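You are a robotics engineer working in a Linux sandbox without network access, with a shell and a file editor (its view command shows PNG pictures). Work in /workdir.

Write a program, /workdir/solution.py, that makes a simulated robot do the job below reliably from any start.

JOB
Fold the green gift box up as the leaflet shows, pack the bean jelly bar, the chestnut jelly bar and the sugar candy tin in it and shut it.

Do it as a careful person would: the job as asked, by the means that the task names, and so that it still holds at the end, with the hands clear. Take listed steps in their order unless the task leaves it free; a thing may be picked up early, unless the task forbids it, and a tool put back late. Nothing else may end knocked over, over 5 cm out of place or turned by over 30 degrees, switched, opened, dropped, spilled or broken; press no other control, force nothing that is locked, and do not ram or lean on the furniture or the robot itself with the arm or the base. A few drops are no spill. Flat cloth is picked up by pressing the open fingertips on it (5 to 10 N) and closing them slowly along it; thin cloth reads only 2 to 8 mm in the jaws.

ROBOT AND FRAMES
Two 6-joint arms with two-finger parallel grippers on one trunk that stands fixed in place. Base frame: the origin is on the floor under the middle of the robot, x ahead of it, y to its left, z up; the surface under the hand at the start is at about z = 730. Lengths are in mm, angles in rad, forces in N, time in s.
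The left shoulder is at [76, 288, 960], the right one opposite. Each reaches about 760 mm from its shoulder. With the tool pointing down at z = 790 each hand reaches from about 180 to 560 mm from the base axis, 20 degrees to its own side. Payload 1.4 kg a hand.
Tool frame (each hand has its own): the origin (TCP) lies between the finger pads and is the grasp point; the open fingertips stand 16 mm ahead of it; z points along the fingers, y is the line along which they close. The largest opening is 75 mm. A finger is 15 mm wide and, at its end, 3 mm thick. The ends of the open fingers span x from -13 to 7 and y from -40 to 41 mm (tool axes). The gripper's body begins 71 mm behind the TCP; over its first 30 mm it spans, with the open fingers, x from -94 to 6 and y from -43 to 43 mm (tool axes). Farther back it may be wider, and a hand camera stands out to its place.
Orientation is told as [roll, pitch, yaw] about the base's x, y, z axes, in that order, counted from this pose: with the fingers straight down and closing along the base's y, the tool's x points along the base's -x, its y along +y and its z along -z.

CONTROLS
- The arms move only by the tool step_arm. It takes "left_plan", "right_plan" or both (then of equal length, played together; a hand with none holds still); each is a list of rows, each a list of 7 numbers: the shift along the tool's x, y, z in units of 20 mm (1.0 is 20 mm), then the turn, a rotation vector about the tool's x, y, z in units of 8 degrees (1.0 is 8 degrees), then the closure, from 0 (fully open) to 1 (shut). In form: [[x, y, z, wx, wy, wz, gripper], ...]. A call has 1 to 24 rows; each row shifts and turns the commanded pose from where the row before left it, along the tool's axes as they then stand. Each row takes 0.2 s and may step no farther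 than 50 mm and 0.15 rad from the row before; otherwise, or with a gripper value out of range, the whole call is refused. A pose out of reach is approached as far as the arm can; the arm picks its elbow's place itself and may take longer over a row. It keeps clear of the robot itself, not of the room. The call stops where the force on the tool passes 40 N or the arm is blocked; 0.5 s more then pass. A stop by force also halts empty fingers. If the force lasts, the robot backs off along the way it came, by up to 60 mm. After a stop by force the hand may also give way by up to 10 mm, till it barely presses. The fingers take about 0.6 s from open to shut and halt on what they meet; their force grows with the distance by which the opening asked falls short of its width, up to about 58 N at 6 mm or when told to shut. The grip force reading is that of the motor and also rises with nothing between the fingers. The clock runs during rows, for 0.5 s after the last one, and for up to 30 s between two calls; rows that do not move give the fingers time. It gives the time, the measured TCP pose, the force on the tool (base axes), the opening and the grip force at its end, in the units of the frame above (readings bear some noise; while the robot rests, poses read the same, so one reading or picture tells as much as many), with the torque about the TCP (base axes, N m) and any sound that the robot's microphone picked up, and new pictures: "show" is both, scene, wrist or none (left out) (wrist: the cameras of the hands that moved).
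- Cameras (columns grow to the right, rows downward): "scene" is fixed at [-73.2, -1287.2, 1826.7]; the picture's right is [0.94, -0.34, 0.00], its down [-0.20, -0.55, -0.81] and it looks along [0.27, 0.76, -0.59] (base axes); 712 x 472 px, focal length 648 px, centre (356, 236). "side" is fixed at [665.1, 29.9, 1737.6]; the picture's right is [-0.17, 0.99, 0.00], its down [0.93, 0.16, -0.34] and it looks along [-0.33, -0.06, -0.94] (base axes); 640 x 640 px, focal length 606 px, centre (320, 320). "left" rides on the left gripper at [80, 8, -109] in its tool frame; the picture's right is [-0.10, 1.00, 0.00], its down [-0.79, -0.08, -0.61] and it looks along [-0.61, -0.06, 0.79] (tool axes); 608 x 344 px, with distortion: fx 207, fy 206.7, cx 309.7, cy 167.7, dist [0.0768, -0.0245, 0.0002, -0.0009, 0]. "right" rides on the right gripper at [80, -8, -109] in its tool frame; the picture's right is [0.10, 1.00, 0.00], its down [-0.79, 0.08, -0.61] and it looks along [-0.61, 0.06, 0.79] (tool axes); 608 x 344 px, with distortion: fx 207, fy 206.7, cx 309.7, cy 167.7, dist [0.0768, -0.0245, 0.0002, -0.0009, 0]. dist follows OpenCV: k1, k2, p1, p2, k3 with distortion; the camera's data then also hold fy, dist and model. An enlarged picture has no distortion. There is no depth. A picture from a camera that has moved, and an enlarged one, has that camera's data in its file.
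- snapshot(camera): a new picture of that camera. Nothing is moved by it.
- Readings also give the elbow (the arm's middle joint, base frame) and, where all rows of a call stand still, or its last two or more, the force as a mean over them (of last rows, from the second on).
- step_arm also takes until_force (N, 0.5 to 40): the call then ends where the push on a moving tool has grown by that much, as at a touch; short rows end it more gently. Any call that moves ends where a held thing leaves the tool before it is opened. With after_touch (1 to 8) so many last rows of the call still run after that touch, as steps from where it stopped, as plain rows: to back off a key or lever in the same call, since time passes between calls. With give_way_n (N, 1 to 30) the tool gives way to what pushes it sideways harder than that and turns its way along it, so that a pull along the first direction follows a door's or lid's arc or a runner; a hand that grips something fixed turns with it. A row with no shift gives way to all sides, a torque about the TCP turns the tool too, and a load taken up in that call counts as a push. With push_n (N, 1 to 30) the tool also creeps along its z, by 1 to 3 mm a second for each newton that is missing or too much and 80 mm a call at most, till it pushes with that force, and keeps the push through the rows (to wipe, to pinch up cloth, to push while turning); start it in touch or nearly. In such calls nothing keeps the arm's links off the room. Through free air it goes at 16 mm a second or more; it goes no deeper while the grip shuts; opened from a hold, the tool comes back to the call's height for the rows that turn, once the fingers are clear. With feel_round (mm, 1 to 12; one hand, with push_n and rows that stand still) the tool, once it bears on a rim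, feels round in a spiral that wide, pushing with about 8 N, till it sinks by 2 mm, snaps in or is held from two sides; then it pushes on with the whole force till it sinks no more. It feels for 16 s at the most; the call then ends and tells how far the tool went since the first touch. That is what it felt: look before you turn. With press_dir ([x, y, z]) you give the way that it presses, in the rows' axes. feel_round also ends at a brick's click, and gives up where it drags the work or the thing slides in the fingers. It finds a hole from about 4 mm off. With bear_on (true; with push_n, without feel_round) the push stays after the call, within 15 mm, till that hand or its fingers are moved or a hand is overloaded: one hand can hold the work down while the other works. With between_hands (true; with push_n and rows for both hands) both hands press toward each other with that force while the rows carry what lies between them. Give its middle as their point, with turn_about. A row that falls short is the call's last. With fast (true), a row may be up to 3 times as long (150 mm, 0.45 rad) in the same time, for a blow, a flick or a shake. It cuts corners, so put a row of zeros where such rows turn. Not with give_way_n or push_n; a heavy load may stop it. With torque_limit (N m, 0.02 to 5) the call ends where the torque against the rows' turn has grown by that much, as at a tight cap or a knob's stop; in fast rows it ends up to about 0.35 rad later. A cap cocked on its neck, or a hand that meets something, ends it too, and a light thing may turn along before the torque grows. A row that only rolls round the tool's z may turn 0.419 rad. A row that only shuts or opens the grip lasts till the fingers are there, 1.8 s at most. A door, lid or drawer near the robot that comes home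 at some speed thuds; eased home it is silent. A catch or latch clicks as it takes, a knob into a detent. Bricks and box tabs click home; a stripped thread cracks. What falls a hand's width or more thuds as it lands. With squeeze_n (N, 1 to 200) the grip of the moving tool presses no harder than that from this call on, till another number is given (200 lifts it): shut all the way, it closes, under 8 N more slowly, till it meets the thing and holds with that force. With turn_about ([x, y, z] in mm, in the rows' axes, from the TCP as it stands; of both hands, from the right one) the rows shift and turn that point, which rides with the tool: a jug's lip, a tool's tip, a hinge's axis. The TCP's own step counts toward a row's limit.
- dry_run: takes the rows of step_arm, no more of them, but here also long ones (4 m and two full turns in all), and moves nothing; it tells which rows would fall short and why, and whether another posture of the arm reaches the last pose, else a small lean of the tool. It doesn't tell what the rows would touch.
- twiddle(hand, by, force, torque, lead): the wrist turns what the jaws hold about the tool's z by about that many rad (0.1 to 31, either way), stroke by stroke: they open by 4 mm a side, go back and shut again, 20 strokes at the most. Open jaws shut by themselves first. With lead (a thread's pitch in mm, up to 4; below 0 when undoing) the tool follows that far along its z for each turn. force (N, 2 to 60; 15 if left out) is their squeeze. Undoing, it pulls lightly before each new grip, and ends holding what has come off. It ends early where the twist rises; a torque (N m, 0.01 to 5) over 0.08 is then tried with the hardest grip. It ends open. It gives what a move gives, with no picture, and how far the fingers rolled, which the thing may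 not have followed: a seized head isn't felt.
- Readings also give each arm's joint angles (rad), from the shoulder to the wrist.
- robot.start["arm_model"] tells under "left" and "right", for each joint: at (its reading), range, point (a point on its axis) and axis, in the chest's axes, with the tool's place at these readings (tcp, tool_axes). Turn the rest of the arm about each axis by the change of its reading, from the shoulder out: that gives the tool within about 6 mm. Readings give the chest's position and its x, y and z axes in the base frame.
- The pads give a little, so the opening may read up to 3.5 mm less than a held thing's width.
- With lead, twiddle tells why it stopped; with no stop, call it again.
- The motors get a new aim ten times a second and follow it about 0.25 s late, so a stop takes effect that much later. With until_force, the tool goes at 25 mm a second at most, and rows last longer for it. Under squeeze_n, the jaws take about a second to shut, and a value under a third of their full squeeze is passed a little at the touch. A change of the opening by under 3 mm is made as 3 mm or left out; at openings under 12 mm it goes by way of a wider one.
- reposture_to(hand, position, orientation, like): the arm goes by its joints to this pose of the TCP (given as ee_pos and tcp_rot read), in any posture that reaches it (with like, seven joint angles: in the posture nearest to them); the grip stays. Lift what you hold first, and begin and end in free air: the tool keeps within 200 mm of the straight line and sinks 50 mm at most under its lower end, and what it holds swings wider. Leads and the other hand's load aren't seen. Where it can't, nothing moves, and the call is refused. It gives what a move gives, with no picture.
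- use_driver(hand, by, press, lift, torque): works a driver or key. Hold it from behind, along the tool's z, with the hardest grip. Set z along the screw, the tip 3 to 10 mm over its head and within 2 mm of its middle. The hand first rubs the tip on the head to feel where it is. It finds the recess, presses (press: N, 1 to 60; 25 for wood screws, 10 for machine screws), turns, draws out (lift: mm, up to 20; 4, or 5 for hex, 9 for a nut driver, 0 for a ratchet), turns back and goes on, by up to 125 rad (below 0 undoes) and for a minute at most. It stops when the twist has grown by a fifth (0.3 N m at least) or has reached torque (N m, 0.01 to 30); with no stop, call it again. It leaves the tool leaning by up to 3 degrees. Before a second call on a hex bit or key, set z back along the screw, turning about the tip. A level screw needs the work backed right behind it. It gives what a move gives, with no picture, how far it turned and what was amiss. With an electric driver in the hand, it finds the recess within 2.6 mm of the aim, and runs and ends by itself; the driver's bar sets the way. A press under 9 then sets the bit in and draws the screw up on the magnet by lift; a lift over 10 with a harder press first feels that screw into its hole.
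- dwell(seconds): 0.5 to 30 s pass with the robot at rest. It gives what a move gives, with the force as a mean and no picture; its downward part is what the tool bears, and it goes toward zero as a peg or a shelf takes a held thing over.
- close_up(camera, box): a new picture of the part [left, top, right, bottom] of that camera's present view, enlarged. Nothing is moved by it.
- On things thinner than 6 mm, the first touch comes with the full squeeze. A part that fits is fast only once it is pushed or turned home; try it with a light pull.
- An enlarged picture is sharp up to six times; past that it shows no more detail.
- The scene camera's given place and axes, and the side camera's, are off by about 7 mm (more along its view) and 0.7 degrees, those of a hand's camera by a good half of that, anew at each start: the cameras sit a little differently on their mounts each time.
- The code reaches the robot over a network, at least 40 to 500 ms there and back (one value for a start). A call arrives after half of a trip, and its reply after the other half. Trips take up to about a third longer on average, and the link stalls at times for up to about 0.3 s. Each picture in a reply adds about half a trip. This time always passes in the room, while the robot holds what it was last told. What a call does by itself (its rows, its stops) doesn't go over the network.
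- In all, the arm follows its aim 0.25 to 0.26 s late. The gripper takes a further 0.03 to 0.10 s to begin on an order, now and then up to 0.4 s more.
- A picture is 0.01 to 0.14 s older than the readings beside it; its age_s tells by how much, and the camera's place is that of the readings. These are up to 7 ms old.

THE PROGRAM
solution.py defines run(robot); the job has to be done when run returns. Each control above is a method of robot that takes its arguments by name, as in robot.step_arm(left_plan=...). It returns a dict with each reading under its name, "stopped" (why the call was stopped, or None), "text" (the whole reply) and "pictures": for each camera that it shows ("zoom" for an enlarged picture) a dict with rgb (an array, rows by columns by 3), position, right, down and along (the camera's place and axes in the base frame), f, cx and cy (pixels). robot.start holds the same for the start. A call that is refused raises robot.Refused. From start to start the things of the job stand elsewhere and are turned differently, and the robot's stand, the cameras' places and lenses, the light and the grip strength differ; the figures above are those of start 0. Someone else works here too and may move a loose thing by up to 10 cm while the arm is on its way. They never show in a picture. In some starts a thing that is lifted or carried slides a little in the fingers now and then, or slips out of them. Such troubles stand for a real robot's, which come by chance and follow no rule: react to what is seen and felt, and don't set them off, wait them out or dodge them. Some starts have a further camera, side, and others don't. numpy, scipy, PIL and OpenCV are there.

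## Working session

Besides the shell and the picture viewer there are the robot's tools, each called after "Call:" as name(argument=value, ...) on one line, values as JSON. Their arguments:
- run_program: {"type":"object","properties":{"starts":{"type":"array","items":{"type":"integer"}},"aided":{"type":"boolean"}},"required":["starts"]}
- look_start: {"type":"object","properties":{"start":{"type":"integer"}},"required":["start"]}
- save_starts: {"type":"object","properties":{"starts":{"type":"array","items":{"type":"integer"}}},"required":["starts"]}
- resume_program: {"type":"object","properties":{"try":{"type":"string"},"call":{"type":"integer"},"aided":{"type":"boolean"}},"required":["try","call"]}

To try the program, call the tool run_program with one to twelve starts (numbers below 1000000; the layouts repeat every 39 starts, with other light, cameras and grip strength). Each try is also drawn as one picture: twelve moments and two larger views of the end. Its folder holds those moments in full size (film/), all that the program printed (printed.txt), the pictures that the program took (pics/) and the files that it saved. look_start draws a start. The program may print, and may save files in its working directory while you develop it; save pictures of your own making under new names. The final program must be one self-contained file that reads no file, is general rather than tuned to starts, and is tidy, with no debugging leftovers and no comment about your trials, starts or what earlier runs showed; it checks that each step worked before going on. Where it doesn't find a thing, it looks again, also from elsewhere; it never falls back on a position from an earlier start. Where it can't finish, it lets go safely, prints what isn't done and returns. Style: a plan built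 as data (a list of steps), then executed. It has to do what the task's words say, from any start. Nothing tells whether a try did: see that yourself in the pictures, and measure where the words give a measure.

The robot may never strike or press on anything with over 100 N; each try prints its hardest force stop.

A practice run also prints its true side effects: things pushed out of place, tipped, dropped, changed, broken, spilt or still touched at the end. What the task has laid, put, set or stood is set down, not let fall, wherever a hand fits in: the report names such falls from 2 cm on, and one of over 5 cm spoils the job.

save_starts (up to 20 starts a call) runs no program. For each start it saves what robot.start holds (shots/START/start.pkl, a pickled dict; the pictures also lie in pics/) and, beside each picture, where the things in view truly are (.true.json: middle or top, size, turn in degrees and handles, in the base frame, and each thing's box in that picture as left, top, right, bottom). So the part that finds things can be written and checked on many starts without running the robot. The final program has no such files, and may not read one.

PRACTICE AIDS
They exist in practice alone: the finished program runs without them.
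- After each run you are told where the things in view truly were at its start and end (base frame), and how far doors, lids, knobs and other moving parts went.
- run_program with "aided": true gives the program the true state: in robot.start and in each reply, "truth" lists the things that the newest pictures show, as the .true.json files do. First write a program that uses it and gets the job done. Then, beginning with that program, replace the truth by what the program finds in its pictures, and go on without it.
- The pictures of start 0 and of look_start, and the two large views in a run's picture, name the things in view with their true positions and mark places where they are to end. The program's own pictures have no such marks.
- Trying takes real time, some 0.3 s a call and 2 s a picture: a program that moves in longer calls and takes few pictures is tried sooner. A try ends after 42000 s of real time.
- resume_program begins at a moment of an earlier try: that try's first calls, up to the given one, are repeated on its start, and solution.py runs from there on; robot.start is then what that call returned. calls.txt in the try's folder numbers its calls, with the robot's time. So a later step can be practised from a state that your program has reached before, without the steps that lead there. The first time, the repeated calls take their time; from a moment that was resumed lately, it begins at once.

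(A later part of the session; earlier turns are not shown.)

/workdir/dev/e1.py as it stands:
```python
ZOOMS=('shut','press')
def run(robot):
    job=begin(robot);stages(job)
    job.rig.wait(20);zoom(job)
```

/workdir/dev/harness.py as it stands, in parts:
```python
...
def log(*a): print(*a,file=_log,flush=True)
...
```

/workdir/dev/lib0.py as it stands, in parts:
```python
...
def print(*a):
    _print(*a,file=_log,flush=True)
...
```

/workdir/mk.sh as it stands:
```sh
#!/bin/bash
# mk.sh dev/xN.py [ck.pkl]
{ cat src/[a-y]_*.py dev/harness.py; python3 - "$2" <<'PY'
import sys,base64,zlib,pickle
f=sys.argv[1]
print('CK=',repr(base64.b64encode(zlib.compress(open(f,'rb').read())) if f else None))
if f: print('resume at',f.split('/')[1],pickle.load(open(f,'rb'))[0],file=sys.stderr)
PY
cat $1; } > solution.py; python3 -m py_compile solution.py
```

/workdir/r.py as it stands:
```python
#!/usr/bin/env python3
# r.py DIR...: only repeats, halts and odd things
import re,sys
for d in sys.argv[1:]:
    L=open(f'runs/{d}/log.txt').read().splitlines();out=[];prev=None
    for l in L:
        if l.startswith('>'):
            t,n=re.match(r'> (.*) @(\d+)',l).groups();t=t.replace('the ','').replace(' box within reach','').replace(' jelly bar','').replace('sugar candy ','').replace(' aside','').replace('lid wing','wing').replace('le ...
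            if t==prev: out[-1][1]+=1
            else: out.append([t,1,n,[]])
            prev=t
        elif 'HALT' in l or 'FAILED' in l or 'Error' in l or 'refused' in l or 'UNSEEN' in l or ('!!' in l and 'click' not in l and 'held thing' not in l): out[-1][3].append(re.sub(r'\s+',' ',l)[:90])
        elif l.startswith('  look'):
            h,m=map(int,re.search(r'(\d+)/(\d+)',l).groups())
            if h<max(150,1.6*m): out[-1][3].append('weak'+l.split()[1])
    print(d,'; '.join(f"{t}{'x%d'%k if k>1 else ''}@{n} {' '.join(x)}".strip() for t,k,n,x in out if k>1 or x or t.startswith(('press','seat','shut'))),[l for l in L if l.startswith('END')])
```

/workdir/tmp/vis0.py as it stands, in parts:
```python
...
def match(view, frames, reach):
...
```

Call:
resume_program(try="088_start41", call=99, aided=true)

```text
start 41: the program ran to its end; ended at 309 s after 80 calls; force stops 0; side effects: none; picture: runs/090_start41/film.png
truly, at the start (base frame, mm): green gift box middle [261.0, 85.0, 731.0], turned -112.0 degrees; bean jelly bar middle [236.0, 272.0, 739.0], turned -22.0 degrees; green gift box inside top [263.0, 85.0, 733.0], turned -112.0 degrees; chestnut jelly bar middle [360.0, 344.0, 739.0], turned 177.0 degrees; sugar candy tin middle [241.0, -150.0, 739.0], turned -16.0 degrees; green gift box right side middle [222.0, -9.0, 731.0], turned to 0.0 degrees (shut 90.0, open 0.0); green gift box right back ear middle [296.0, -39.0, 731.0], turned to 0.0 degrees (shut 90.0, open 0.0); green gift box back wall middle [335.0, 55.0, 731.0], turned to -0.0 degrees (shut 90.0, open 0.0); green gift box right front ear middle [147.0, 22.0, 731.0], turned to -0.0 degrees (shut 90.0, open 0.0); green gift box right lid wing middle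 [371.0, -59.0, 731.0], turned to 0.0 degrees (shut 90.0, open 0.0); green gift box front wall middle [187.0, 116.0, 731.0], turned to -0.0 degrees (shut 90.0, open 0.0); green gift box lid middle [404.0, 27.0, 731.0], turned to -0.0 degrees (shut 90.0, open 0.0); green gift box wall top middle [165.0, 125.0, 731.0], turned to -0.0 degrees (shut 90.0, open 0.0); green gift box inner wall middle [144.0, 134.0, 731.0], turned to -0.0 degrees (shut 90.0, open 0.0); green gift box left side middle [300.0, 180.0, 731.0], turned to 0.0 degrees (shut 90.0, open 0.0); green gift box left back ear middle [373.0, 150.0, 731.0], turned to 0.0 degrees (shut 90.0, open 0.0)
truly, at the end (base frame, mm): green gift box middle [381.0, -10.0, 732.0], turned -163.0 degrees; bean jelly bar middle [300.0, 422.0, 739.0], turned 0.0 degrees; green gift box inside top [382.0, -12.0, 733.0], turned -163.0 degrees; chestnut jelly bar middle [360.0, 344.0, 739.0], turned 177.0 degrees; sugar candy tin middle [316.0, 272.0, 739.0], turned -69.0 degrees; green gift box front wall middle [358.0, 66.0, 732.0], turned to -0.0 degrees (shut 90.0, open 0.0); green gift box lid middle [426.0, -158.0, 732.0], turned to 0.0 degrees (shut 90.0, open 0.0); green gift box wall top middle [351.0, 89.0, 732.0], turned to -0.0 degrees (shut 90.0, open 0.0); green gift box back wall middle [404.0, -86.0, 732.0], turned to -0.0 degrees (shut 90.0, open 0.0); green gift box inner wall middle [344.0, 112.0, 731.0], turned to 0.0 degrees (shut 90.0, open 0.0); green gift box right lid wing middle [339.0, -187.0, 732.0], turned to 0.1 degrees (shut 90.0, open 0.0); green gift box left front ear middle [455.0, 97.0, 732.0], turned to 0.0 degrees (shut 90.0, open 0.0); green gift box right back ear middle [307.0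, -115.0, 732.0], turned to 0.0 degrees (shut 90.0, open 0.0); green gift box lid flap middle [446.0, -225.0, 732.0], turned to 0.0 degrees (shut 90.0, open 0.0); green gift box left side middle [479.0, 20.0, 732.0], turned to 0.0 degrees (shut 90.0, open 0.0); green gift box right front ear middle [260.0, 38.0, 732.0], turned to 0.1 degrees (shut 90.0, open 0.0)
truly, parts that move: green gift box right side turns from 90 (shut) to 0 (open) degrees: 0 at the start, 0 to 0 on the way, 0 at the end; green gift box right back ear turns from 90 (shut) to 0 (open) degrees: 0 at the start, 0 to 0 on the way, 0 at the end; green gift box back wall turns from 90 (shut) to 0 (open) degrees: -0 at the start, -0 to -0 on the way, -0 at the end; green gift box right front ear turns from 90 (shut) to 0 (open) degrees: -0 at the start, -0 to 0.1 on the way, 0.1 at the end; green gift box right lid wing turns from 90 (shut) to 0 (open) degrees: 0 at the start, 0 to 0.1 on the way, 0.1 at the end; green gift box front wall turns from 90 (shut) to 0 (open) degrees: -0 at the start, -0 to -0 on the way, -0 at the end; green gift box lid turns from 90 (shut) to 0 (open) degrees: -0 at the start, -0 to 0.1 on the way, 0 at the end; green gift box wall top turns from 90 (shut) to 0 (open) degrees: -0 at the start, -0.1 to -0 on the way, -0 at the end
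```

```bash
cd /workdir; cat runs/090_start41/log.txt | cut -c1-200 | head -50
```

```text
> set the sugar candy tin aside @75 t165
      . 78 r at [ 111. -294.   49.] aim [ 112. -293.   50.] f[0. 0. 0.] F[-3. -1.  1.] g7
      . 80 r at [ 112. -292.   50.] aim [ 112. -293.   50.] f[0. 0. 0.] F[-0.  0. -0.] g7
      . 82 r at [ 112. -297.   65.] aim [ 112. -296.   65.] f[0. 0. 0.] F[ 1. -0. -0.] g73
  sweet 83 sugar [ 256. -221.] 77 bench [-290. -106.] (array([8., 4.]), -85, 0, 739.0)
      . 86 r at [ 104. -289.   65.] aim [ 105. -288.   65.] f[0. 0. 0.] F[2. 2. 0.] g73
  sweet 87 sugar [ 257. -224.] 0 bench [-292. -108.] (array([9., 1.]), 18, 0, 739.0)
      . 89 r at [ 107. -297.   66.] aim [ 108. -295.   65.] f[0. 0. 0.] F[ 1. -0.  0.] g73
  sweet 90 sugar [ 256. -221.] 90 bench [-290. -106.] (array([8., 4.]), -72, 0, 739.0)
      . 91 r at [ 105. -295.    5.] aim [ 106. -293.    4.] f[0. 0. 0.] F[0. 0. 1.] g73
      . 92 r at [ 104. -296.    4.] aim [ 106. -293.    4.] f[0. 0. 0.] F[ 1. -0.  0.] g46
      . 93 r at [145. -50.  20.] aim [146. -49.  19.] f[0. 0. 0.] F[-3. -3.  0.] g46
      . 94 r at [144. -51.   7.] aim [146. -49.   8.] f[ 0.  0. -2.] F[-0. -1.  3.] g46
      . 95 r at [144. -49.   8.] aim [146. -49.   8.] f[0. 0. 0.] F[ 1.  2. -0.] g63
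      . 96 r at [145. -49.  80.] aim [146. -49.  80.] f[0. 0. 0.] F[ 0. -1. -1.] g73
  sweet 97 sugar [387. -13.] 28 bench [ -48. -151.] (array([6., 5.]), -74, 0, 742.0)
> set the sugar candy tin aside @97 t222
      . 100 l at [147. -48.  65.] aim [148. -49.  65.] f[0. 0. 0.] F[-0. -0.  0.] g74
  sweet 101 sugar [385. -16.] 111 bench [ -52. -150.] (array([4., 2.]), 9, 0, 742.0)
      . 102 l at [147. -52.   7.] aim [147. -53.   8.] f[0. 0. 0.] F[-1.  1.  1.] g71
      . 103 l at [146. -52.   5.] aim [147. -53.   8.] f[0. 0. 0.] F[0. 0. 0.] g46
      . 105 l at [-22. 195.  17.] aim [-20. 195.  18.] f[0. 0. 0.] F[-1. -0. -1.] g46
      . 106 l at [-21. 195.   2.] aim [-20. 195.   4.] f[ 0.  0. -2.] F[ 0. -0. -0.] g46
      . 107 l at [-22. 194.   4.] aim [-20. 195.   4.] f[0. 0. 0.] F[ 0. -0. -1.] g63
      . 108 l at [-20. 195.  81.] aim [-20. 195.  80.] f[0. 0. 0.] F[-3. -1.  0.] g75
  sweet 109 sugar [320. 277.] 85 bench [196.  18.] (array([4., 5.]), -26, 0, 739.0)
> lay the box within reach @109 t254
      . 111 l at [ 9. 60. 12.] aim [10. 60. 12.] f[0. 0. 0.] F[-1. -0.  1.] g0 | r at [208. -40.  13.] aim [210. -40.  12.] f[0. 0. 0.] F[ 0. -2.  0.] g0
      . 112 l at [ 6. 63.  2.] aim [10. 60.  3.] f[ 0.  0. -5.] F[-1.  1.  8.] g0 | r at [206. -47.   1.] aim [210. -40.   3.] f[ 0.  0. -5.] F[-0. -1.  6.] g0
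      . 114 l at [202. -13.   3.] aim [202. -15.   3.] f[ 2. -1. -5.] F[-5.  2.  5.] g0 | r at [ 240. -240.   -2.] aim [ 238. -236.    3.] f[-0. -2. -5.] F[2. 2. 3.] g0
      . 115 l at [203. -13.   3.] aim [198. -13.   3.] f[ 2. -1. -5.] F[1. 0. 5.] g0 | r at [ 238. -243.   -2.] aim [ 232. -239.    3.] f[-0. -2. -5.] F[2. 2. 3.] g0
      . 116 l at [202. -14.  10.] aim [202. -15.  12.] f[0. 0. 0.] F[-1. -0. -0.] g0 | r at [ 239. -236.   13.] aim [ 238. -236.   12.] f[0. 0. 0.] F[ 1.  0. -0.] g0
  look 119 531/13 [363.  -4.] -51 d[4. 3.]1 t0 
> lay the box within reach @119 t274
      . 121 l at [-131.   40.   11.] aim [-130.   40.   12.] f[0. 0. 0.] F[0. 0. 0.] g0 | r at [ 89. -60.  13.] aim [ 90. -60.  12.] f[0. 0. 0.] F[-1.  0.  1.] g0
      . 122 l at [-137.   39.    3.] aim [-130.   40.    3.] f[ 0.  0. -5.] F[-1. -0. 10.] g0 | r at [ 90. -68.   2.] aim [ 90. -60.   3.] f[ 0.  0. -5.] F[ 1. -1.  7.] g0
      . 123 l at [-94. 102.   2.] aim [-85. 108.   3.] f[ 1.  2. -5.] F[-6. -5.  9.] g0 | r at [ 72. -82.   2.] aim [ 72. -75.   3.] f[-2. -1. -5.] F[3. 0. 4.] g0
      . 124 l at [-89. 107.   3.] aim [-83. 113.   3.] f[ 1.  2. -5.] F[-2. -2.  5.] g0 | r at [ 71. -82.   2.] aim [ 72. -77.   3.] f[-2. -1. -5.] F[2. 3. 4.] g0
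      . 125 l at [-84. 106.  12.] aim [-85. 108.  12.] f[0. 0. 0.] F[-1. -1. -2.] g0 | r at [ 73. -74.  14.] aim [ 72. -75.  12.] f[0. 0. 0.] F[ 0. -0.  2.] g0
  look 128 534/7 [375.  -7.] -67 d[3. 3.]0 t0 
> lay the box within reach @128 t292
      . 130 l at [-131.   -1.   11.] aim [-130.   -0.   12.] f[0. 0. 0.] F[ 1. -0.  1.] g0 | r at [110. -61.  13.] aim [110. -60.  12.] f[0. 0. 0.] F[ 1. -1.  0.] g0
      . 131 l at [-135.   -2.    3.] aim [-130.   -0.    3.] f[ 0.  0. -5.] F[-1. -1.  8.] g0 | r at [113. -67.   2.] aim [110. -60.   3.] f[ 0.  0. -5.] F[ 1. -3.  7.] g0
      . 132 l at [-133.   22.    3.] aim [-125.   32.    3.] f[ 0.  2. -5.] F[-2. -3.  6.] g0 | r at [103. -72.   3.] aim [102. -66.   3.] f[-2. -1. -5.] F[2. 2. 3.] g0
      . 133 l at [-131.   29.    3.] aim [-124.   39.    3.] f[ 0.  2. -5.] F[-2. -4.  6.] g0 | r at [102. -72.   3.] aim [102. -68.   3.] f[-2. -1. -5.] F[1. 1. 4.] g0
      . 134 l at [-124.   30.   12.] aim [-125.   32.   12.] f[0. 0. 0.] F[-1.  1. -0.] g0 | r at [102. -66.  14.] aim [102. -66.  12.] f[0. 0. 0.] F[-0. -0. -1.] g0
  look 137 532/5 [385.  -7.] -72 d[4. 3.]1 t0 
END @137 t308
  zoom 139 ([381.0, -10.0, 732.0], -73.0, 0) 
```

```bash
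cd /workdir; sed -n '/^> loosen the left side @84/,/look 132/p' runs/088_start60/log.txt | grep -v "^  look" | cut -c1-190;  sed -n '/^> roll the front wall in @257/,/look 295/p' runs/088_start60/log.txt | cut -c1-190; grep -c "^> loosen the left side" runs/08[0-8]*/log.txt | tr '\n' ' ' | sed 's/runs\///g; s/\/log.txt//g'
```

```text
> loosen the left side @84 t220
      . 86 l at [-15. 107.  -1.] aim [-12. 107.   3.] f[  0.   0. -13.] F[ 1.  1. 14.] g0
      . 87 r at [  2. -61.  19.] aim [  12. -123.   -0.] f[ 0.  7. -3.] F[-0. -2.  0.] g63 | l at [-14. 104.  -1.] aim [-12. 107.   3.] f[  0.  -4. -13.] F[-1.  2. 14.] g0
      . 89 r at [ 11. -13. 129.] aim [ 12. -62. 147.] f[ 0.  6. -4.] F[ 0. -2. -0.] g63 | l at [-14. 104.  -1.] aim [-12. 107.   3.] f[  0.  -3. -13.] F[-1.  1. 13.] g0
      . 90 r at [  14. -136.   60.] aim [  12. -135.   59.] f[0. 0. 0.] F[-0.  1. -0.] g63 | l at [-14. 108.  -0.] aim [-12. 107.   3.] f[  0.   0. -13.] F[-0.  0. 12.] g0
      . 91 l at [-12. 108.  15.] aim [-12. 107.  17.] f[0. 0. 0.] F[ 0. -0. -1.] g0
> loosen the left side @94 t254
      . 96 l at [-16. 108.  -1.] aim [-12. 107.   3.] f[  0.   0. -13.] F[ 2.  2. 15.] g0
      . 97 r at [  4. -57.  21.] aim [  12. -123.   -0.] f[ 0.  7. -3.] F[-0.  1.  0.] g63 | l at [-15. 104.  -0.] aim [-12. 107.   3.] f[  0.  -4. -13.] F[ 3.  6. 12.] g0
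      . 99 r at [ 11. -12. 133.] aim [ 12. -62. 147.] f[ 0.  6. -4.] F[ 0.  0. -0.] g63 | l at [-15. 104.  -1.] aim [-12. 107.   3.] f[  0.  -3. -13.] F[-1.  1. 12.] g0
      . 100 r at [  12. -135.   60.] aim [  12. -135.   59.] f[0. 0. 0.] F[ 0.  1. -0.] g63 | l at [-15. 107.  -1.] aim [-12. 107.   3.] f[  0.   0. -13.] F[-1. -1. 12.] g0
      . 101 l at [-11. 108.  16.] aim [-12. 107.  17.] f[0. 0. 0.] F[-0.  0. -0.] g0
> loosen the left side @104 t289
      . 106 l at [-15. 108.  -1.] aim [-12. 107.   3.] f[  0.   0. -13.] F[ 2.  0. 13.] g0
      . 107 r at [  3. -57.  22.] aim [  12. -123.   -0.] f[ 0.  7. -3.] F[0. 0. 1.] g63 | l at [-14. 104.  -1.] aim [-12. 107.   3.] f[  0.  -4. -13.] F[ 0.  3. 12.] g0
      . 109 r at [ 10. -12. 132.] aim [ 12. -62. 147.] f[ 0.  6. -4.] F[ 1. -2.  1.] g63 | l at [-14. 104.  -1.] aim [-12. 107.   3.] f[  0.  -3. -13.] F[ 1.  3. 13.] g0
      . 110 r at [  12. -137.   59.] aim [  12. -135.   59.] f[0. 0. 0.] F[-0.  2.  1.] g63 | l at [-14. 108.  -0.] aim [-12. 107.   3.] f[  0.   0. -13.] F[ 1.  1. 11.] g0
      . 111 l at [-12. 108.  16.] aim [-12. 107.  17.] f[0. 0. 0.] F[-0. -1. -1.] g0
> lay the box within reach @114 t324
      . 116 l at [-137.  -20.    3.] aim [-130.  -20.    3.] f[-0.  0. -5.] F[-2. -0.  7.] g0 | r at [92. 53.  2.] aim [90. 60.  3.] f[-0.  0. -5.] F[0. 0. 6.] g0
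      . 117 l at [-144.  -14.    3.] aim [-142.  -12.    3.] f[-2.  1. -5.] F[ 2. -1.  5.] g0 | r at [89. 40.  3.] aim [87. 39.  3.] f[-0. -2. -5.] F[0. 4. 5.] g0
      . 118 l at [-148.  -12.    3.] aim [-146.   -9.    3.] f[-2.  1. -5.] F[ 2. -2.  5.] g0 | r at [88. 31.  3.] aim [87. 31.  3.] f[-0. -2. -5.] F[3. 6. 2.] g0
      . 119 l at [-140.  -10.   14.] aim [-142.  -12.   12.] f[0. 0. 0.] F[ 3.  3. -2.] g0 | r at [88. 38. 14.] aim [87. 39. 12.] f[0. 0. 0.] F[ 1.  4. -1.] g0
> loosen the left side @122 t341
      . 124 l at [-15. 107.  -1.] aim [-12. 107.   3.] f[  0.   0. -13.] F[-1. -2. 13.] g0
      . 125 r at [  15. -116.    4.] aim [  12. -123.   -0.] f[ 0.  7. -3.] F[ 1. -6.  3.] g63 | l at [-14. 104.  -1.] aim [-12. 107.   3.] f[  0.  -4. -13.] F[-0.  3. 13.] g0
      . 127 r at [ 16. -59. 144.] aim [ 12. -62. 147.] f[ 0.  6. -4.] F[ 1. -8.  3.] g64 | l at [-15. 105.  -1.] aim [-12. 107.   3.] f[  0.  -3. -13.] F[ 0.  1. 13.] g0
      . 128 r at [  13. -137.   59.] aim [  12. -135.   59.] f[0. 0. 0.] F[-1.  2.  1.] g63 | l at [-14. 108.  -0.] aim [-12. 107.   3.] f[  0.   0. -13.] F[-0. -1. 12.] g0
      . 129 l at [-11. 108.  17.] aim [-12. 107.  17.] f[0. 0. 0.] F[ 1.  1. -1.] g0
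> roll the front wall in @257 t757
      . 259 r at [ 49. -10.   0.] aim [45. -0.  3.] f[ -0.   0. -17.] F[ 0. -0. 20.] g0
      . 261 l at [-28.   4.  41.] aim [-26.  -0.  46.] f[-0.  0. -7.] F[ 2. -1.  4.] g40 | r at [ 48. -10.   0.] aim [45. -0.  3.] f[ -0.   0. -17.] F[ 1. -0. 19.] g0
      . 262 l at [-53.   2.  69.] aim [-49.  -0.  69.] f[0. 0. 0.] F[1. 1. 0.] g29 | r at [ 47. -10.   0.] aim [45. -0.  3.] f[ -0.   0. -17.] F[ 1. -1. 18.] g0
   !! 263 stopped in row 23 (left hand): the held thing left the tool; the commanded pose is now the measured one
      . 264 l at [-37.   3.   7.] aim [-37.  -0.   9.] f[-0.  0. -2.] F[2. 0. 1.] g24 | r at [ 50. -10.  -0.] aim [45. -0.  3.] f[ -0.   0. -17.] F[-1. -1. 22.] g0
      . 265 r at [49. -7. 11.] aim [45. -0. 17.] f[0. 0. 0.] F[ 0.  0. -0.] g0
      . 268 l at [-40.  -1.  11.] aim [-40.  -0.   9.] f[0. 0. 0.] F[-2.  0.  1.] g25
      . 269 l at [-53.  43.  12.] aim [-53.  45.  14.] f[0. 0. 0.] F[ 1. -0.  0.] g9
      . 271 l at [-53.  43.  12.] aim [-53.  45.  14.] f[0. 0. 0.] F[1. 0. 0.] g9
      . 272 r at [-29. -94.   1.] aim [-56. -62.  46.] f[ -0.   0. -17.] F[0. 1. 8.] g0
      . 273 l at [-56.  44.   7.] aim [-53.  45.  14.] f[ -0.   0. -10.] F[-1. -1. 10.] g9
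      . 274 l at [-39.  44.  15.] aim [-40.  45.  14.] f[0. 0. 0.] F[-2. -1.  0.] g25
      . 275 r at [-56. -61.  52.] aim [-56. -62.  52.] f[0. 0. 0.] F[ 1. -0. -1.] g0
      . 276 l at [-52.  44.  14.] aim [-53.  45.  14.] f[0. 0. 0.] F[ 5.  2. -1.] g8
      . 277 r at [-28. -94.   1.] aim [-56. -62.  46.] f[ -0.   0. -17.] F[-1.  2.  8.] g0
      . 278 l at [-54.  44.  11.] aim [-53.  45.  14.] f[ -0.   0. -10.] F[ 0.  1. 11.] g9
      . 279 l at [-38.  44.  15.] aim [-40.  45.  14.] f[0. 0. 0.] F[-1. -1.  0.] g25
      . 280 r at [-56. -61.  52.] aim [-56. -62.  52.] f[0. 0. 0.] F[ 0.  3. -2.] g0
      . 281 l at [-53.  43.  13.] aim [-53.  45.  14.] f[0. 0. 0.] F[2. 2. 0.] g9
      . 282 r at [-28. -93.   1.] aim [-56. -62.  46.] f[ -0.   0. -17.] F[-0.  0.  9.] g0
      . 283 l at [-54.  43.   9.] aim [-53.  45.  14.] f[ -0.   0. -10.] F[-1. -1.  9.] g9
      . 284 l at [-39.  44.  15.] aim [-40.  45.  14.] f[0. 0. 0.] F[-0.  0.  2.] g25
      . 285 r at [-56. -62.  52.] aim [-56. -62.  52.] f[0. 0. 0.] F[-1. -0. -2.] g0
      . 286 l at [-54.  43.  13.] aim [-53.  45.  14.] f[0. 0. 0.] F[-1. -0.  0.] g9
      . 287 r at [-28. -94.   1.] aim [-56. -62.  46.] f[ -0.   0. -17.] F[-0. -1.  8.] g0
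      . 288 l at [-54.  44.   9.] aim [-53.  45.  14.] f[ -0.   0. -10.] F[ 0. -0. 11.] g9
      . 289 l at [-39.  44.  15.] aim [-40.  45.  14.] f[0. 0. 0.] F[-1. -1.  1.] g25
      . 290 r at [-57. -62.  51.] aim [-56. -62.  52.] f[0. 0. 0.] F[ 1.  1. -3.] g0
      . 291 l at [-39.  44.  57.] aim [-40.  45.  60.] f[0. 0. 0.] F[ 1.  1. -1.] g25 | r at [-57. -62.  59.] aim [-56. -62.  60.] f[0. 0. 0.] F[ 0. -0. -2.] g0
  look 295 646/113 [417. -29.] -75 d[0. 1.]0 t0 FW90 WT50(76) IW50(103) LS90 LFE87 LBE92 RS89 RFE120(90) RBE94
080_start10:1 080_start11:1 080_start16:4 080_start2:1 081_start16:3 082_start16:1 084_start20:1 084_start23:1 085_start20:0 086_start20:0 087_start23:1 087_start40:1 087_start44:1 087_start45:2 087_start47:1 087_start48:1 087_start51:1 087_start53:1 088_start39:1 088_start41:0 088_start42:1 088_start49:1 088_start55:1 088_start57:1 088_start59:1 088_start60:4 
```

```bash
cd /workdir; python3 - <<'EOF'
import re,glob,numpy as np
for f in sorted(glob.glob('runs/08[0-8]*/log.txt')):
    last=None;title=None;out=[]
    for l in open(f):
        if l.startswith('>'): title=l[2:].split(' @')[0];clicks=0
        if 'click' in l: clicks+=1
        m=re.match(r'  look \d+ \S+ \[\s*(\S+)\s+(\S+)\] (\S+)',l)
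        if m:
            p=np.array([float(x) for x in m.groups()])
            if last is not None and not title.startswith('lay') and (np.abs(p-last).max()>9 or title.startswith(('roll','seat'))): out.append(f"{title[:16]} {(p-last).astype(int).tolist()}{'*'*clicks}")
            last=p
    if out: print(f.split('/')[1],'; '.join(out))
EOF
```

```text
080_start10 roll the front w [1, -4, 1]*
080_start11 roll the front w [45, 11, 0]; seat the tabs [1, -4, 1]*; fold the back wa [-2, 13, 1]
080_start16 roll the front w [40, 12, -1]*; fold the back wa [-3, 18, 2]
080_start2 roll the front w [0, 0, 0]*; fold the back wa [-1, 10, 1]
084_start20 roll the front w [1, -6, 1]*; fold the back wa [1, 12, 1]
087_start23 roll the front w [2, -7, 1]*; fold the back wa [2, 25, 1]
087_start40 roll the front w [3, -6, 1]*
087_start44 roll the front w [1, -1, 0]*
087_start45 roll the front w [1, -8, 0]*
087_start47 roll the front w [43, 13, 0]*
087_start48 roll the front w [1, -6, 1]*
087_start51 roll the front w [3, -7, 1]*; fold the back wa [1, 10, 0]
087_start53 roll the front w [2, -5, 0]*; fold the back wa [0, 14, 0]
088_start39 roll the front w [2, -5, 1]*; fold the back wa [1, 10, 0]
088_start42 roll the front w [0, -6, 0]*
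088_start49 roll the front w [0, 1, 0]*
088_start55 roll the front w [41, 9, 0]; roll the front w [1, -1, 0]*; fold the back wa [-3, 17, 1]
088_start57 roll the front w [45, 8, -2]; seat the tabs [0, -2, 0]*
088_start59 roll the front w [1, -5, 0]*; fold the back wa [-3, 17, 1]
088_start60 roll the front w [41, 11, -1]; roll the front w [1, -7, 1]*; fold the back wa [-1, 13, 1]
```

```bash
cd /workdir; cp -r src tmp/src_090; ./mk.sh dev/e1.py; wc -l solution.py
```

```text
2016 solution.py
```

Call:
run_program(starts=[94,87,80,99], aided=true)

```text
start 94: the program ran to its end; ended at 1343 s after 534 calls; force stops 0; side effects: none; picture: runs/091_start94/film.png
truly, at the start (base frame, mm): green gift box middle [322.0, 27.0, 731.0], turned -109.0 degrees; bean jelly bar middle [241.0, 302.0, 739.0], turned 149.0 degrees; green gift box inside top [324.0, 26.0, 733.0], turned -109.0 degrees; chestnut jelly bar middle [401.0, 359.0, 739.0], turned -170.0 degrees; sugar candy tin middle [350.0, -218.0, 739.0], turned 16.0 degrees; green gift box left front ear middle [278.0, 149.0, 731.0], turned to -0.0 degrees (shut 90.0, open 0.0); green gift box right side middle [290.0, -70.0, 731.0], turned to 0.0 degrees (shut 90.0, open 0.0); green gift box right front ear middle [213.0, -44.0, 731.0], turned to -0.0 degrees (shut 90.0, open 0.0); green gift box front wall middle [247.0, 52.0, 731.0], turned to -0.0 degrees (shut 90.0, open 0.0); green gift box wall top middle [224.0, 60.0, 731.0], turned to -0.0 degrees (shut 90.0, open 0.0); green gift box left side middle [355.0, 123.0, 731.0], turned to 0.0 degrees (shut 90.0, open 0.0); green gift box right back ear middle [365.0, -95.0, 731.0], turned to 0.0 degrees (shut 90.0, open 0.0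); green gift box inner wall middle [202.0, 67.0, 731.0], turned to 0.0 degrees (shut 90.0, open 0.0); green gift box back wall middle [398.0, 1.0, 731.0], turned to -0.0 degrees (shut 90.0, open 0.0); green gift box right lid wing middle [442.0, -111.0, 731.0], turned to 0.0 degrees (shut 90.0, open 0.0); green gift box left back ear middle [430.0, 98.0, 731.0], turned to 0.0 degrees (shut 90.0, open 0.0)
truly, at the end (base frame, mm): green gift box middle [429.0, 84.0, 732.0], turned 164.0 degrees; bean jelly bar middle [313.0, 301.0, 739.0], turned -150.0 degrees; green gift box inside top [429.0, 83.0, 733.0], turned 164.0 degrees; chestnut jelly bar middle [401.0, 359.0, 739.0], turned -170.0 degrees; sugar candy tin middle [305.0, 379.0, 739.0], turned 10.0 degrees; green gift box right back ear middle [358.0, 49.0, 752.0], turned to 93.8 degrees (shut 90.0, open 0.0); green gift box right side middle [351.0, 107.0, 752.0], turned to 89.5 degrees (shut 90.0, open 0.0); green gift box right front ear middle [391.0, 154.0, 752.0], turned to 89.5 degrees (shut 90.0, open 0.0); green gift box back wall middle [407.0, 8.0, 732.0], turned to -0.0 degrees (shut 90.0, open 0.0); green gift box wall top middle [445.0, 138.0, 773.0], turned to 79.7 degrees (shut 90.0, open 0.0); green gift box right lid wing middle [297.0, -40.0, 735.0], turned to 15.1 degrees (shut 90.0, open 0.0); green gift box inner wall middle [444.0, 135.0, 754.0], turned to 99.1 degrees (shut 90.0, open 0.0); green gift box front wall middle [446.0, 141.0, 752.0], turned to 89.4 degrees (shut 90.0, open 0.0); green gift box lid middle [386.0, -64.0, 732.0], turned to 0.0 degrees (shut 90.0, open 0.0); green gift box lid flap middle [366.0, -131.0, 732.0], turned to 0.1 degrees (shut 90.0, open 0.0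); green gift box left lid wing middle [460.0, -88.0, 746.0], turned to 86.9 degrees (shut 90.0, open 0.0)
truly, parts that move: green gift box left front ear turns from 90 (shut) to 0 (open) degrees: -0 at the start, -4.5 to 146.6 on the way, 89.5 at the end; green gift box right side turns from 90 (shut) to 0 (open) degrees: 0 at the start, 0 to 143 on the way, 89.5 at the end; green gift box right front ear turns from 90 (shut) to 0 (open) degrees: -0 at the start, -20 to 149.3 on the way, 89.5 at the end; green gift box front wall turns from 90 (shut) to 0 (open) degrees: -0 at the start, -0 to 90.4 on the way, 89.4 at the end; green gift box wall top turns from 90 (shut) to 0 (open) degrees: -0 at the start, -0 to 97.5 on the way, 79.7 at the end; green gift box left side turns from 90 (shut) to 0 (open) degrees: 0 at the start, 0 to 136.5 on the way, 88.4 at the end; green gift box right back ear turns from 90 (shut) to 0 (open) degrees: 0 at the start, -20 to 158.9 on the way, 93.8 at the end; green gift box inner wall turns from 90 (shut) to 0 (open) degrees: 0 at the start, 0 to 109.6 on the way, 99.1 at the end
FAILED fold the right lid wing

start 87: the program ran to its end; ended at 1419 s after 649 calls; force stops 0; side effects: none; picture: runs/091_start87/film.png
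truly, at the start (base frame, mm): green gift box middle [271.0, 27.0, 731.0], turned -86.0 degrees; bean jelly bar middle [211.0, 274.0, 739.0], turned -25.0 degrees; green gift box inside top [272.0, 27.0, 733.0], turned -86.0 degrees; chestnut jelly bar middle [322.0, 267.0, 739.0], turned -43.0 degrees; sugar candy tin middle [329.0, -149.0, 739.0], turned -34.0 degrees; green gift box right side middle [278.0, -75.0, 731.0], turned to 0.0 degrees (shut 90.0, open 0.0); green gift box right back ear middle [356.0, -69.0, 731.0], turned to 0.0 degrees (shut 90.0, open 0.0); green gift box right front ear middle [196.0, -80.0, 731.0], turned to -0.0 degrees (shut 90.0, open 0.0); green gift box back wall middle [350.0, 32.0, 731.0], turned to -0.0 degrees (shut 90.0, open 0.0); green gift box front wall middle [191.0, 22.0, 731.0], turned to -0.0 degrees (shut 90.0, open 0.0); green gift box left back ear middle [343.0, 134.0, 731.0], turned to 0.0 degrees (shut 90.0, open 0.0); green gift box wall top middle [167.0, 20.0, 731.0], turned to -0.0 degrees (shut 90.0, open 0.0); green gift box left lid wing middle [421.0, 129.0, 731.0], turned to 0.0 degrees (shut 90.0, open 0.0); green gift box inner wall middle [144.0, 19.0, 731.0], turned to -0.0 degrees (shut 90.0, open 0.0); green gift box right lid wing middle [433.0, -54.0, 731.0], turned to 0.0 degrees (shut 90.0, open 0.0); green gift box left side middle [264.0, 129.0, 731.0], turned to 0.0 degrees (shut 90.0, open 0.0)
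truly, at the end (base frame, mm): green gift box middle [432.0, 98.0, 731.0], turned 168.0 degrees; bean jelly bar middle [454.0, 71.0, 742.0], turned -12.0 degrees; green gift box inside top [432.0, 96.0, 733.0], turned 168.0 degrees; chestnut jelly bar middle [463.0, 109.0, 742.0], turned -12.0 degrees; sugar candy tin middle [393.0, 101.0, 742.0], turned -36.0 degrees; green gift box wall top middle [443.0, 153.0, 773.0], turned to 89.2 degrees (shut 90.0, open 0.0); green gift box lid middle [430.0, 91.0, 772.0], turned to 93.1 degrees (shut 90.0, open 0.0); green gift box lid flap middle [441.0, 145.0, 756.0], turned to 86.2 degrees (shut 90.0, open 0.0); green gift box right front ear middle [388.0, 164.0, 752.0], turned to 89.5 degrees (shut 90.0, open 0.0); green gift box inner wall middle [442.0, 149.0, 752.0], turned to 89.8 degrees (shut 90.0, open 0.0); green gift box front wall middle [444.0, 156.0, 752.0], turned to 89.3 degrees (shut 90.0, open 0.0); green gift box left back ear middle [478.0, 31.0, 752.0], turned to 89.3 degrees (shut 90.0, open 0.0); green gift box back wall middle [420.0, 39.0, 752.0], turned to 86.9 degrees (shut 90.0, open 0.0); green gift box right lid wing middle [356.0, 109.0, 758.0], turned to 93.7 degrees (shut 90.0, open 0.0); green gift box right side middle [352.0, 114.0, 752.0], turned to 89.8 degrees (shut 90.0, open 0.0); green gift box left front ear middle [498.0, 141.0, 752.0], turned to 89.5 degrees (shut 90.0, open 0.0)
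truly, parts that move: green gift box right side turns from 90 (shut) to 0 (open) degrees: 0 at the start, 0 to 142.9 on the way, 89.8 at the end; green gift box right back ear turns from 90 (shut) to 0 (open) degrees: 0 at the start, -19.8 to 157.3 on the way, 89.3 at the end; green gift box right front ear turns from 90 (shut) to 0 (open) degrees: -0 at the start, -19.9 to 146.6 on the way, 89.5 at the end; green gift box back wall turns from 90 (shut) to 0 (open) degrees: -0 at the start, -1.9 to 90.6 on the way, 86.9 at the end; green gift box front wall turns from 90 (shut) to 0 (open) degrees: -0 at the start, -0 to 90.6 on the way, 89.3 at the end; green gift box left back ear turns from 90 (shut) to 0 (open) degrees: 0 at the start, -10.4 to 156.3 on the way, 89.3 at the end; green gift box wall top turns from 90 (shut) to 0 (open) degrees: -0 at the start, -0 to 95 on the way, 89.2 at the end; green gift box left lid wing turns from 90 (shut) to 0 (open) degrees: 0 at the start, 0 to 153.8 on the way, 90.9 at the end

start 80: the program ran to its end; ended at 1444 s after 634 calls; force stops 0; side effects: none; picture: runs/091_start80/film.png
truly, at the start (base frame, mm): green gift box middle [261.0, 85.0, 731.0], turned -112.0 degrees; bean jelly bar middle [236.0, 272.0, 739.0], turned -22.0 degrees; green gift box inside top [263.0, 85.0, 733.0], turned -112.0 degrees; chestnut jelly bar middle [360.0, 344.0, 739.0], turned 177.0 degrees; sugar candy tin middle [241.0, -150.0, 739.0], turned -16.0 degrees; green gift box right side middle [222.0, -9.0, 731.0], turned to 0.0 degrees (shut 90.0, open 0.0); green gift box right back ear middle [296.0, -39.0, 731.0], turned to 0.0 degrees (shut 90.0, open 0.0); green gift box back wall middle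 [335.0, 55.0, 731.0], turned to -0.0 degrees (shut 90.0, open 0.0); green gift box right front ear middle [147.0, 22.0, 731.0], turned to -0.0 degrees (shut 90.0, open 0.0); green gift box front wall middle [187.0, 116.0, 731.0], turned to -0.0 degrees (shut 90.0, open 0.0); green gift box right lid wing middle [371.0, -59.0, 731.0], turned to 0.0 degrees (shut 90.0, open 0.0); green gift box lid middle [404.0, 27.0, 731.0], turned to -0.0 degrees (shut 90.0, open 0.0); green gift box wall top middle [165.0, 125.0, 731.0], turned to -0.0 degrees (shut 90.0, open 0.0); green gift box left side middle [300.0, 180.0, 731.0], turned to 0.0 degrees (shut 90.0, open 0.0); green gift box inner wall middle [144.0, 134.0, 731.0], turned to -0.0 degrees (shut 90.0, open 0.0); green gift box left back ear middle [373.0, 149.0, 731.0], turned to 0.0 degrees (shut 90.0, open 0.0)
truly, at the end (base frame, mm): green gift box middle [414.0, 90.0, 731.0], turned 176.0 degrees; bean jelly bar middle [440.0, 64.0, 742.0], turned -4.0 degrees; green gift box inside top [414.0, 88.0, 733.0], turned 176.0 degrees; chestnut jelly bar middle [442.0, 104.0, 742.0], turned 176.0 degrees; sugar candy tin middle [373.0, 90.0, 742.0], turned -70.0 degrees; green gift box wall top middle [418.0, 145.0, 772.0], turned to 94.2 degrees (shut 90.0, open 0.0); green gift box lid flap middle [417.0, 137.0, 756.0], turned to 86.1 degrees (shut 90.0, open 0.0); green gift box lid middle [413.0, 82.0, 772.0], turned to 93.2 degrees (shut 90.0, open 0.0); green gift box front wall middle [418.0, 149.0, 752.0], turned to 89.3 degrees (shut 90.0, open 0.0); green gift box inner wall middle [418.0, 142.0, 752.0], turned to 84.8 degrees (shut 90.0, open 0.0); green gift box right front ear middle [362.0, 149.0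, 752.0], turned to 89.5 degrees (shut 90.0, open 0.0); green gift box back wall middle [409.0, 30.0, 752.0], turned to 86.9 degrees (shut 90.0, open 0.0); green gift box right lid wing middle [337.0, 91.0, 757.0], turned to 93.1 degrees (shut 90.0, open 0.0); green gift box left front ear middle [474.0, 141.0, 752.0], turned to 89.5 degrees (shut 90.0, open 0.0); green gift box left back ear middle [468.0, 29.0, 752.0], turned to 89.3 degrees (shut 90.0, open 0.0); green gift box right side middle [332.0, 96.0, 752.0], turned to 89.7 degrees (shut 90.0, open 0.0)
truly, parts that move: green gift box right side turns from 90 (shut) to 0 (open) degrees: 0 at the start, 0 to 141.1 on the way, 89.7 at the end; green gift box right back ear turns from 90 (shut) to 0 (open) degrees: 0 at the start, -14.3 to 152.1 on the way, 89.2 at the end; green gift box back wall turns from 90 (shut) to 0 (open) degrees: -0 at the start, -2.1 to 90.6 on the way, 86.9 at the end; green gift box right front ear turns from 90 (shut) to 0 (open) degrees: -0 at the start, -14.3 to 148.3 on the way, 89.5 at the end; green gift box front wall turns from 90 (shut) to 0 (open) degrees: -0 at the start, -0 to 90.4 on the way, 89.3 at the end; green gift box right lid wing turns from 90 (shut) to 0 (open) degrees: 0 at the start, 0 to 157.6 on the way, 93.1 at the end; green gift box lid turns from 90 (shut) to 0 (open) degrees: -0 at the start, -2.3 to 93.2 on the way, 93.2 at the end; green gift box wall top turns from 90 (shut) to 0 (open) degrees: -0 at the start, -0.1 to 95.1 on the way, 94.2 at the end

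start 99: the program ran to its end; ended at 1241 s after 589 calls; force stops 0; side effects: none; picture: runs/091_start99/film.png
truly, at the start (base frame, mm): green gift box middle [399.0, -13.0, 731.0], turned -107.0 degrees; bean jelly bar middle [371.0, 216.0, 739.0], turned 82.0 degrees; green gift box inside top [400.0, -13.0, 733.0], turned -107.0 degrees; chestnut jelly bar middle [456.0, 165.0, 739.0], turned 92.0 degrees; sugar candy tin middle [224.0, -105.0, 739.0], turned -75.0 degrees; green gift box left front ear middle [351.0, 109.0, 731.0], turned to -0.0 degrees (shut 90.0, open 0.0); green gift box right front ear middle [291.0, -86.0, 731.0], turned to -0.0 degrees (shut 90.0, open 0.0); green gift box wall top middle [300.0, 18.0, 731.0], turned to -0.0 degrees (shut 90.0, open 0.0); green gift box inner wall middle [277.0, 25.0, 731.0], turned to 0.0 degrees (shut 90.0, open 0.0); green gift box front wall middle [322.0, 11.0, 731.0], turned to -0.0 degrees (shut 90.0, open 0.0); green gift box left side middle [429.0, 85.0, 731.0], turned to 0.0 degrees (shut 90.0, open 0.0); green gift box right side middle [368.0, -110.0, 731.0], turned to 0.0 degrees (shut 90.0, open 0.0); green gift box left back ear middle [504.0, 61.0, 731.0], turned to 0.0 degrees (shut 90.0, open 0.0); green gift box right back ear middle [444.0, -134.0, 731.0], turned to 0.0 degrees (shut 90.0, open 0.0); green gift box back wall middle [475.0, -36.0, 731.0], turned to -0.0 degrees (shut 90.0, open 0.0); gift box leaflet middle [632.0, 306.0, 863.0], turned -91.0 degrees
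truly, at the end (base frame, mm): green gift box middle [414.0, 113.0, 731.0], turned -176.0 degrees; bean jelly bar middle [445.0, 91.0, 742.0], turned 4.0 degrees; green gift box inside top [414.0, 111.0, 733.0], turned -176.0 degrees; sugar candy tin middle [377.0, 108.0, 742.0], turned -113.0 degrees; green gift box wall top middle [411.0, 168.0, 773.0], turned to 83.5 degrees (shut 90.0, open 0.0); green gift box lid middle [415.0, 105.0, 773.0], turned to 92.9 degrees (shut 90.0, open 0.0); green gift box lid flap middle [411.0, 160.0, 757.0], turned to 86.4 degrees (shut 90.0, open 0.0); green gift box inner wall middle [411.0, 165.0, 753.0], turned to 95.5 degrees (shut 90.0, open 0.0); green gift box front wall middle [410.0, 172.0, 752.0], turned to 89.3 degrees (shut 90.0, open 0.0); green gift box right front ear middle [355.0, 165.0, 752.0], turned to 89.5 degrees (shut 90.0, open 0.0); green gift box right lid wing middle [339.0, 103.0, 758.0], turned to 93.7 degrees (shut 90.0, open 0.0); green gift box back wall middle [418.0, 52.0, 752.0], turned to 86.9 degrees (shut 90.0, open 0.0); green gift box left front ear middle [467.0, 172.0, 752.0], turned to 89.5 degrees (shut 90.0, open 0.0); green gift box right side middle [333.0, 107.0, 752.0], turned to 90.1 degrees (shut 90.0, open 0.0); green gift box left back ear middle [476.0, 61.0, 752.0], turned to 89.3 degrees (shut 90.0, open 0.0); green gift box right back ear middle [360.0, 53.0, 752.0], turned to 89.3 degrees (shut 90.0, open 0.0)
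truly, parts that move: green gift box left front ear turns from 90 (shut) to 0 (open) degrees: -0 at the start, -12.4 to 150.3 on the way, 89.5 at the end; green gift box right front ear turns from 90 (shut) to 0 (open) degrees: -0 at the start, -27.2 to 148.6 on the way, 89.5 at the end; green gift box wall top turns from 90 (shut) to 0 (open) degrees: -0 at the start, -0 to 92.6 on the way, 83.5 at the end; green gift box inner wall turns from 90 (shut) to 0 (open) degrees: 0 at the start, 0 to 110 on the way, 95.5 at the end; green gift box front wall turns from 90 (shut) to 0 (open) degrees: -0 at the start, -0 to 90.6 on the way, 89.3 at the end; green gift box left side turns from 90 (shut) to 0 (open) degrees: 0 at the start, 0 to 140.2 on the way, 89 at the end; green gift box right side turns from 90 (shut) to 0 (open) degrees: 0 at the start, 0 to 145.6 on the way, 90.1 at the end; green gift box left back ear turns from 90 (shut) to 0 (open) degrees: 0 at the start, -12.4 to 157.5 on the way, 89.3 at the end
```

```bash
cd /workdir; ./r.py $(ls runs | grep ^091) | cut -c1-700; sed -n '/^> fold the left lid wing/,$p' runs/091_start94/log.txt | grep -v "^      \." | cut -c1-200 | head -60
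```

```text
091_start80 set tinx2@37; layx3@60; loosen Lsidex2@88; shut box@481; press lid home@513 ['END @523 t1419']
091_start87 set tinx2@47; layx3@70; fold Lwingx2@347; shut box@488; press lid home@520 ['END @530 t1395']
091_start94 set tinx4@37  HALT 44 stopped in row 7 (right hand): the held thing left the tool; the commanded pose i  HALT 58 stopped in row 17 (right hand): the held thing left the tool; the commanded pose; layx3@88; fold Rwingx6@314 FAILED fold the right lid wing ['END @439 t1317']
091_start99 set tinx2@47; layx3@70; fold Rwingx2@306; shut box@441; press lid home@473 ['END @483 t1214']
> fold the left lid wing @297 t898
  look 314 618/96 [418.  86.] -106 d[-11.   2.]0 t0 FW89 WT90(80) IW90(99) LS90 LFE90 LBE93 LW89 RS90 RFE90 RBE95 RW11(15)
> fold the right lid wing @314 t950
  look 324 593/106 [418.  86.] -106 d[-11.   2.]0 t0 FW89 WT90(80) IW90(99) LS90 LFE90 LBE94 LW90(87) RS90 RFE90 RBE95 RW15
> fold the right lid wing @324 t981
  look 346 585/112 [417.  86.] -106 d[-12.   2.]0 t0 FW89 WT90(80) IW90(99) LS90 LFE90 LBE94 LW90(87) RS90 RFE90 RBE95 RW15
> fold the right lid wing @346 t1046
  look 370 594/110 [417.  87.] -106 d[-12.   3.]0 t0 FW90 WT90(80) IW90(99) LS90 LFE90 LBE94 LW90(87) RS90 RFE90 RBE95 RW15
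> fold the right lid wing @370 t1116
  look 394 587/106 [417.  87.] -106 d[-12.   3.]0 t0 FW90 WT90(80) IW90(99) LS90 LFE90 LBE94 LW90(87) RS90 RFE90 RBE95 RW15
> fold the right lid wing @394 t1185
  look 417 588/106 [417.  87.] -106 d[-12.   3.]0 t0 FW90 WT90(80) IW90(99) LS90 LFE90 LBE94 LW90(87) RS90 RFE90 RBE95 RW15
> fold the right lid wing @417 t1253
  look 439 592/102 [417.  87.] -106 d[-12.   3.]0 t0 FW89 WT90(80) IW90(99) LS90 LFE90 LBE94 LW90(87) RS90 RFE90 RBE95 RW15
FAILED fold the right lid wing
END @439 t1317
  zoom 441 ([429.0, 84.0, 732.0], 254.0, 0) RS90 RFE90 FW89 WT80 RBE94 IW99 RW15 LW87
  zoom 443 ([429.0, 84.0, 732.0], 254.0, 0) RS90 RFE90 FW89 WT80 RBE94 IW99 RW15 LW87
```

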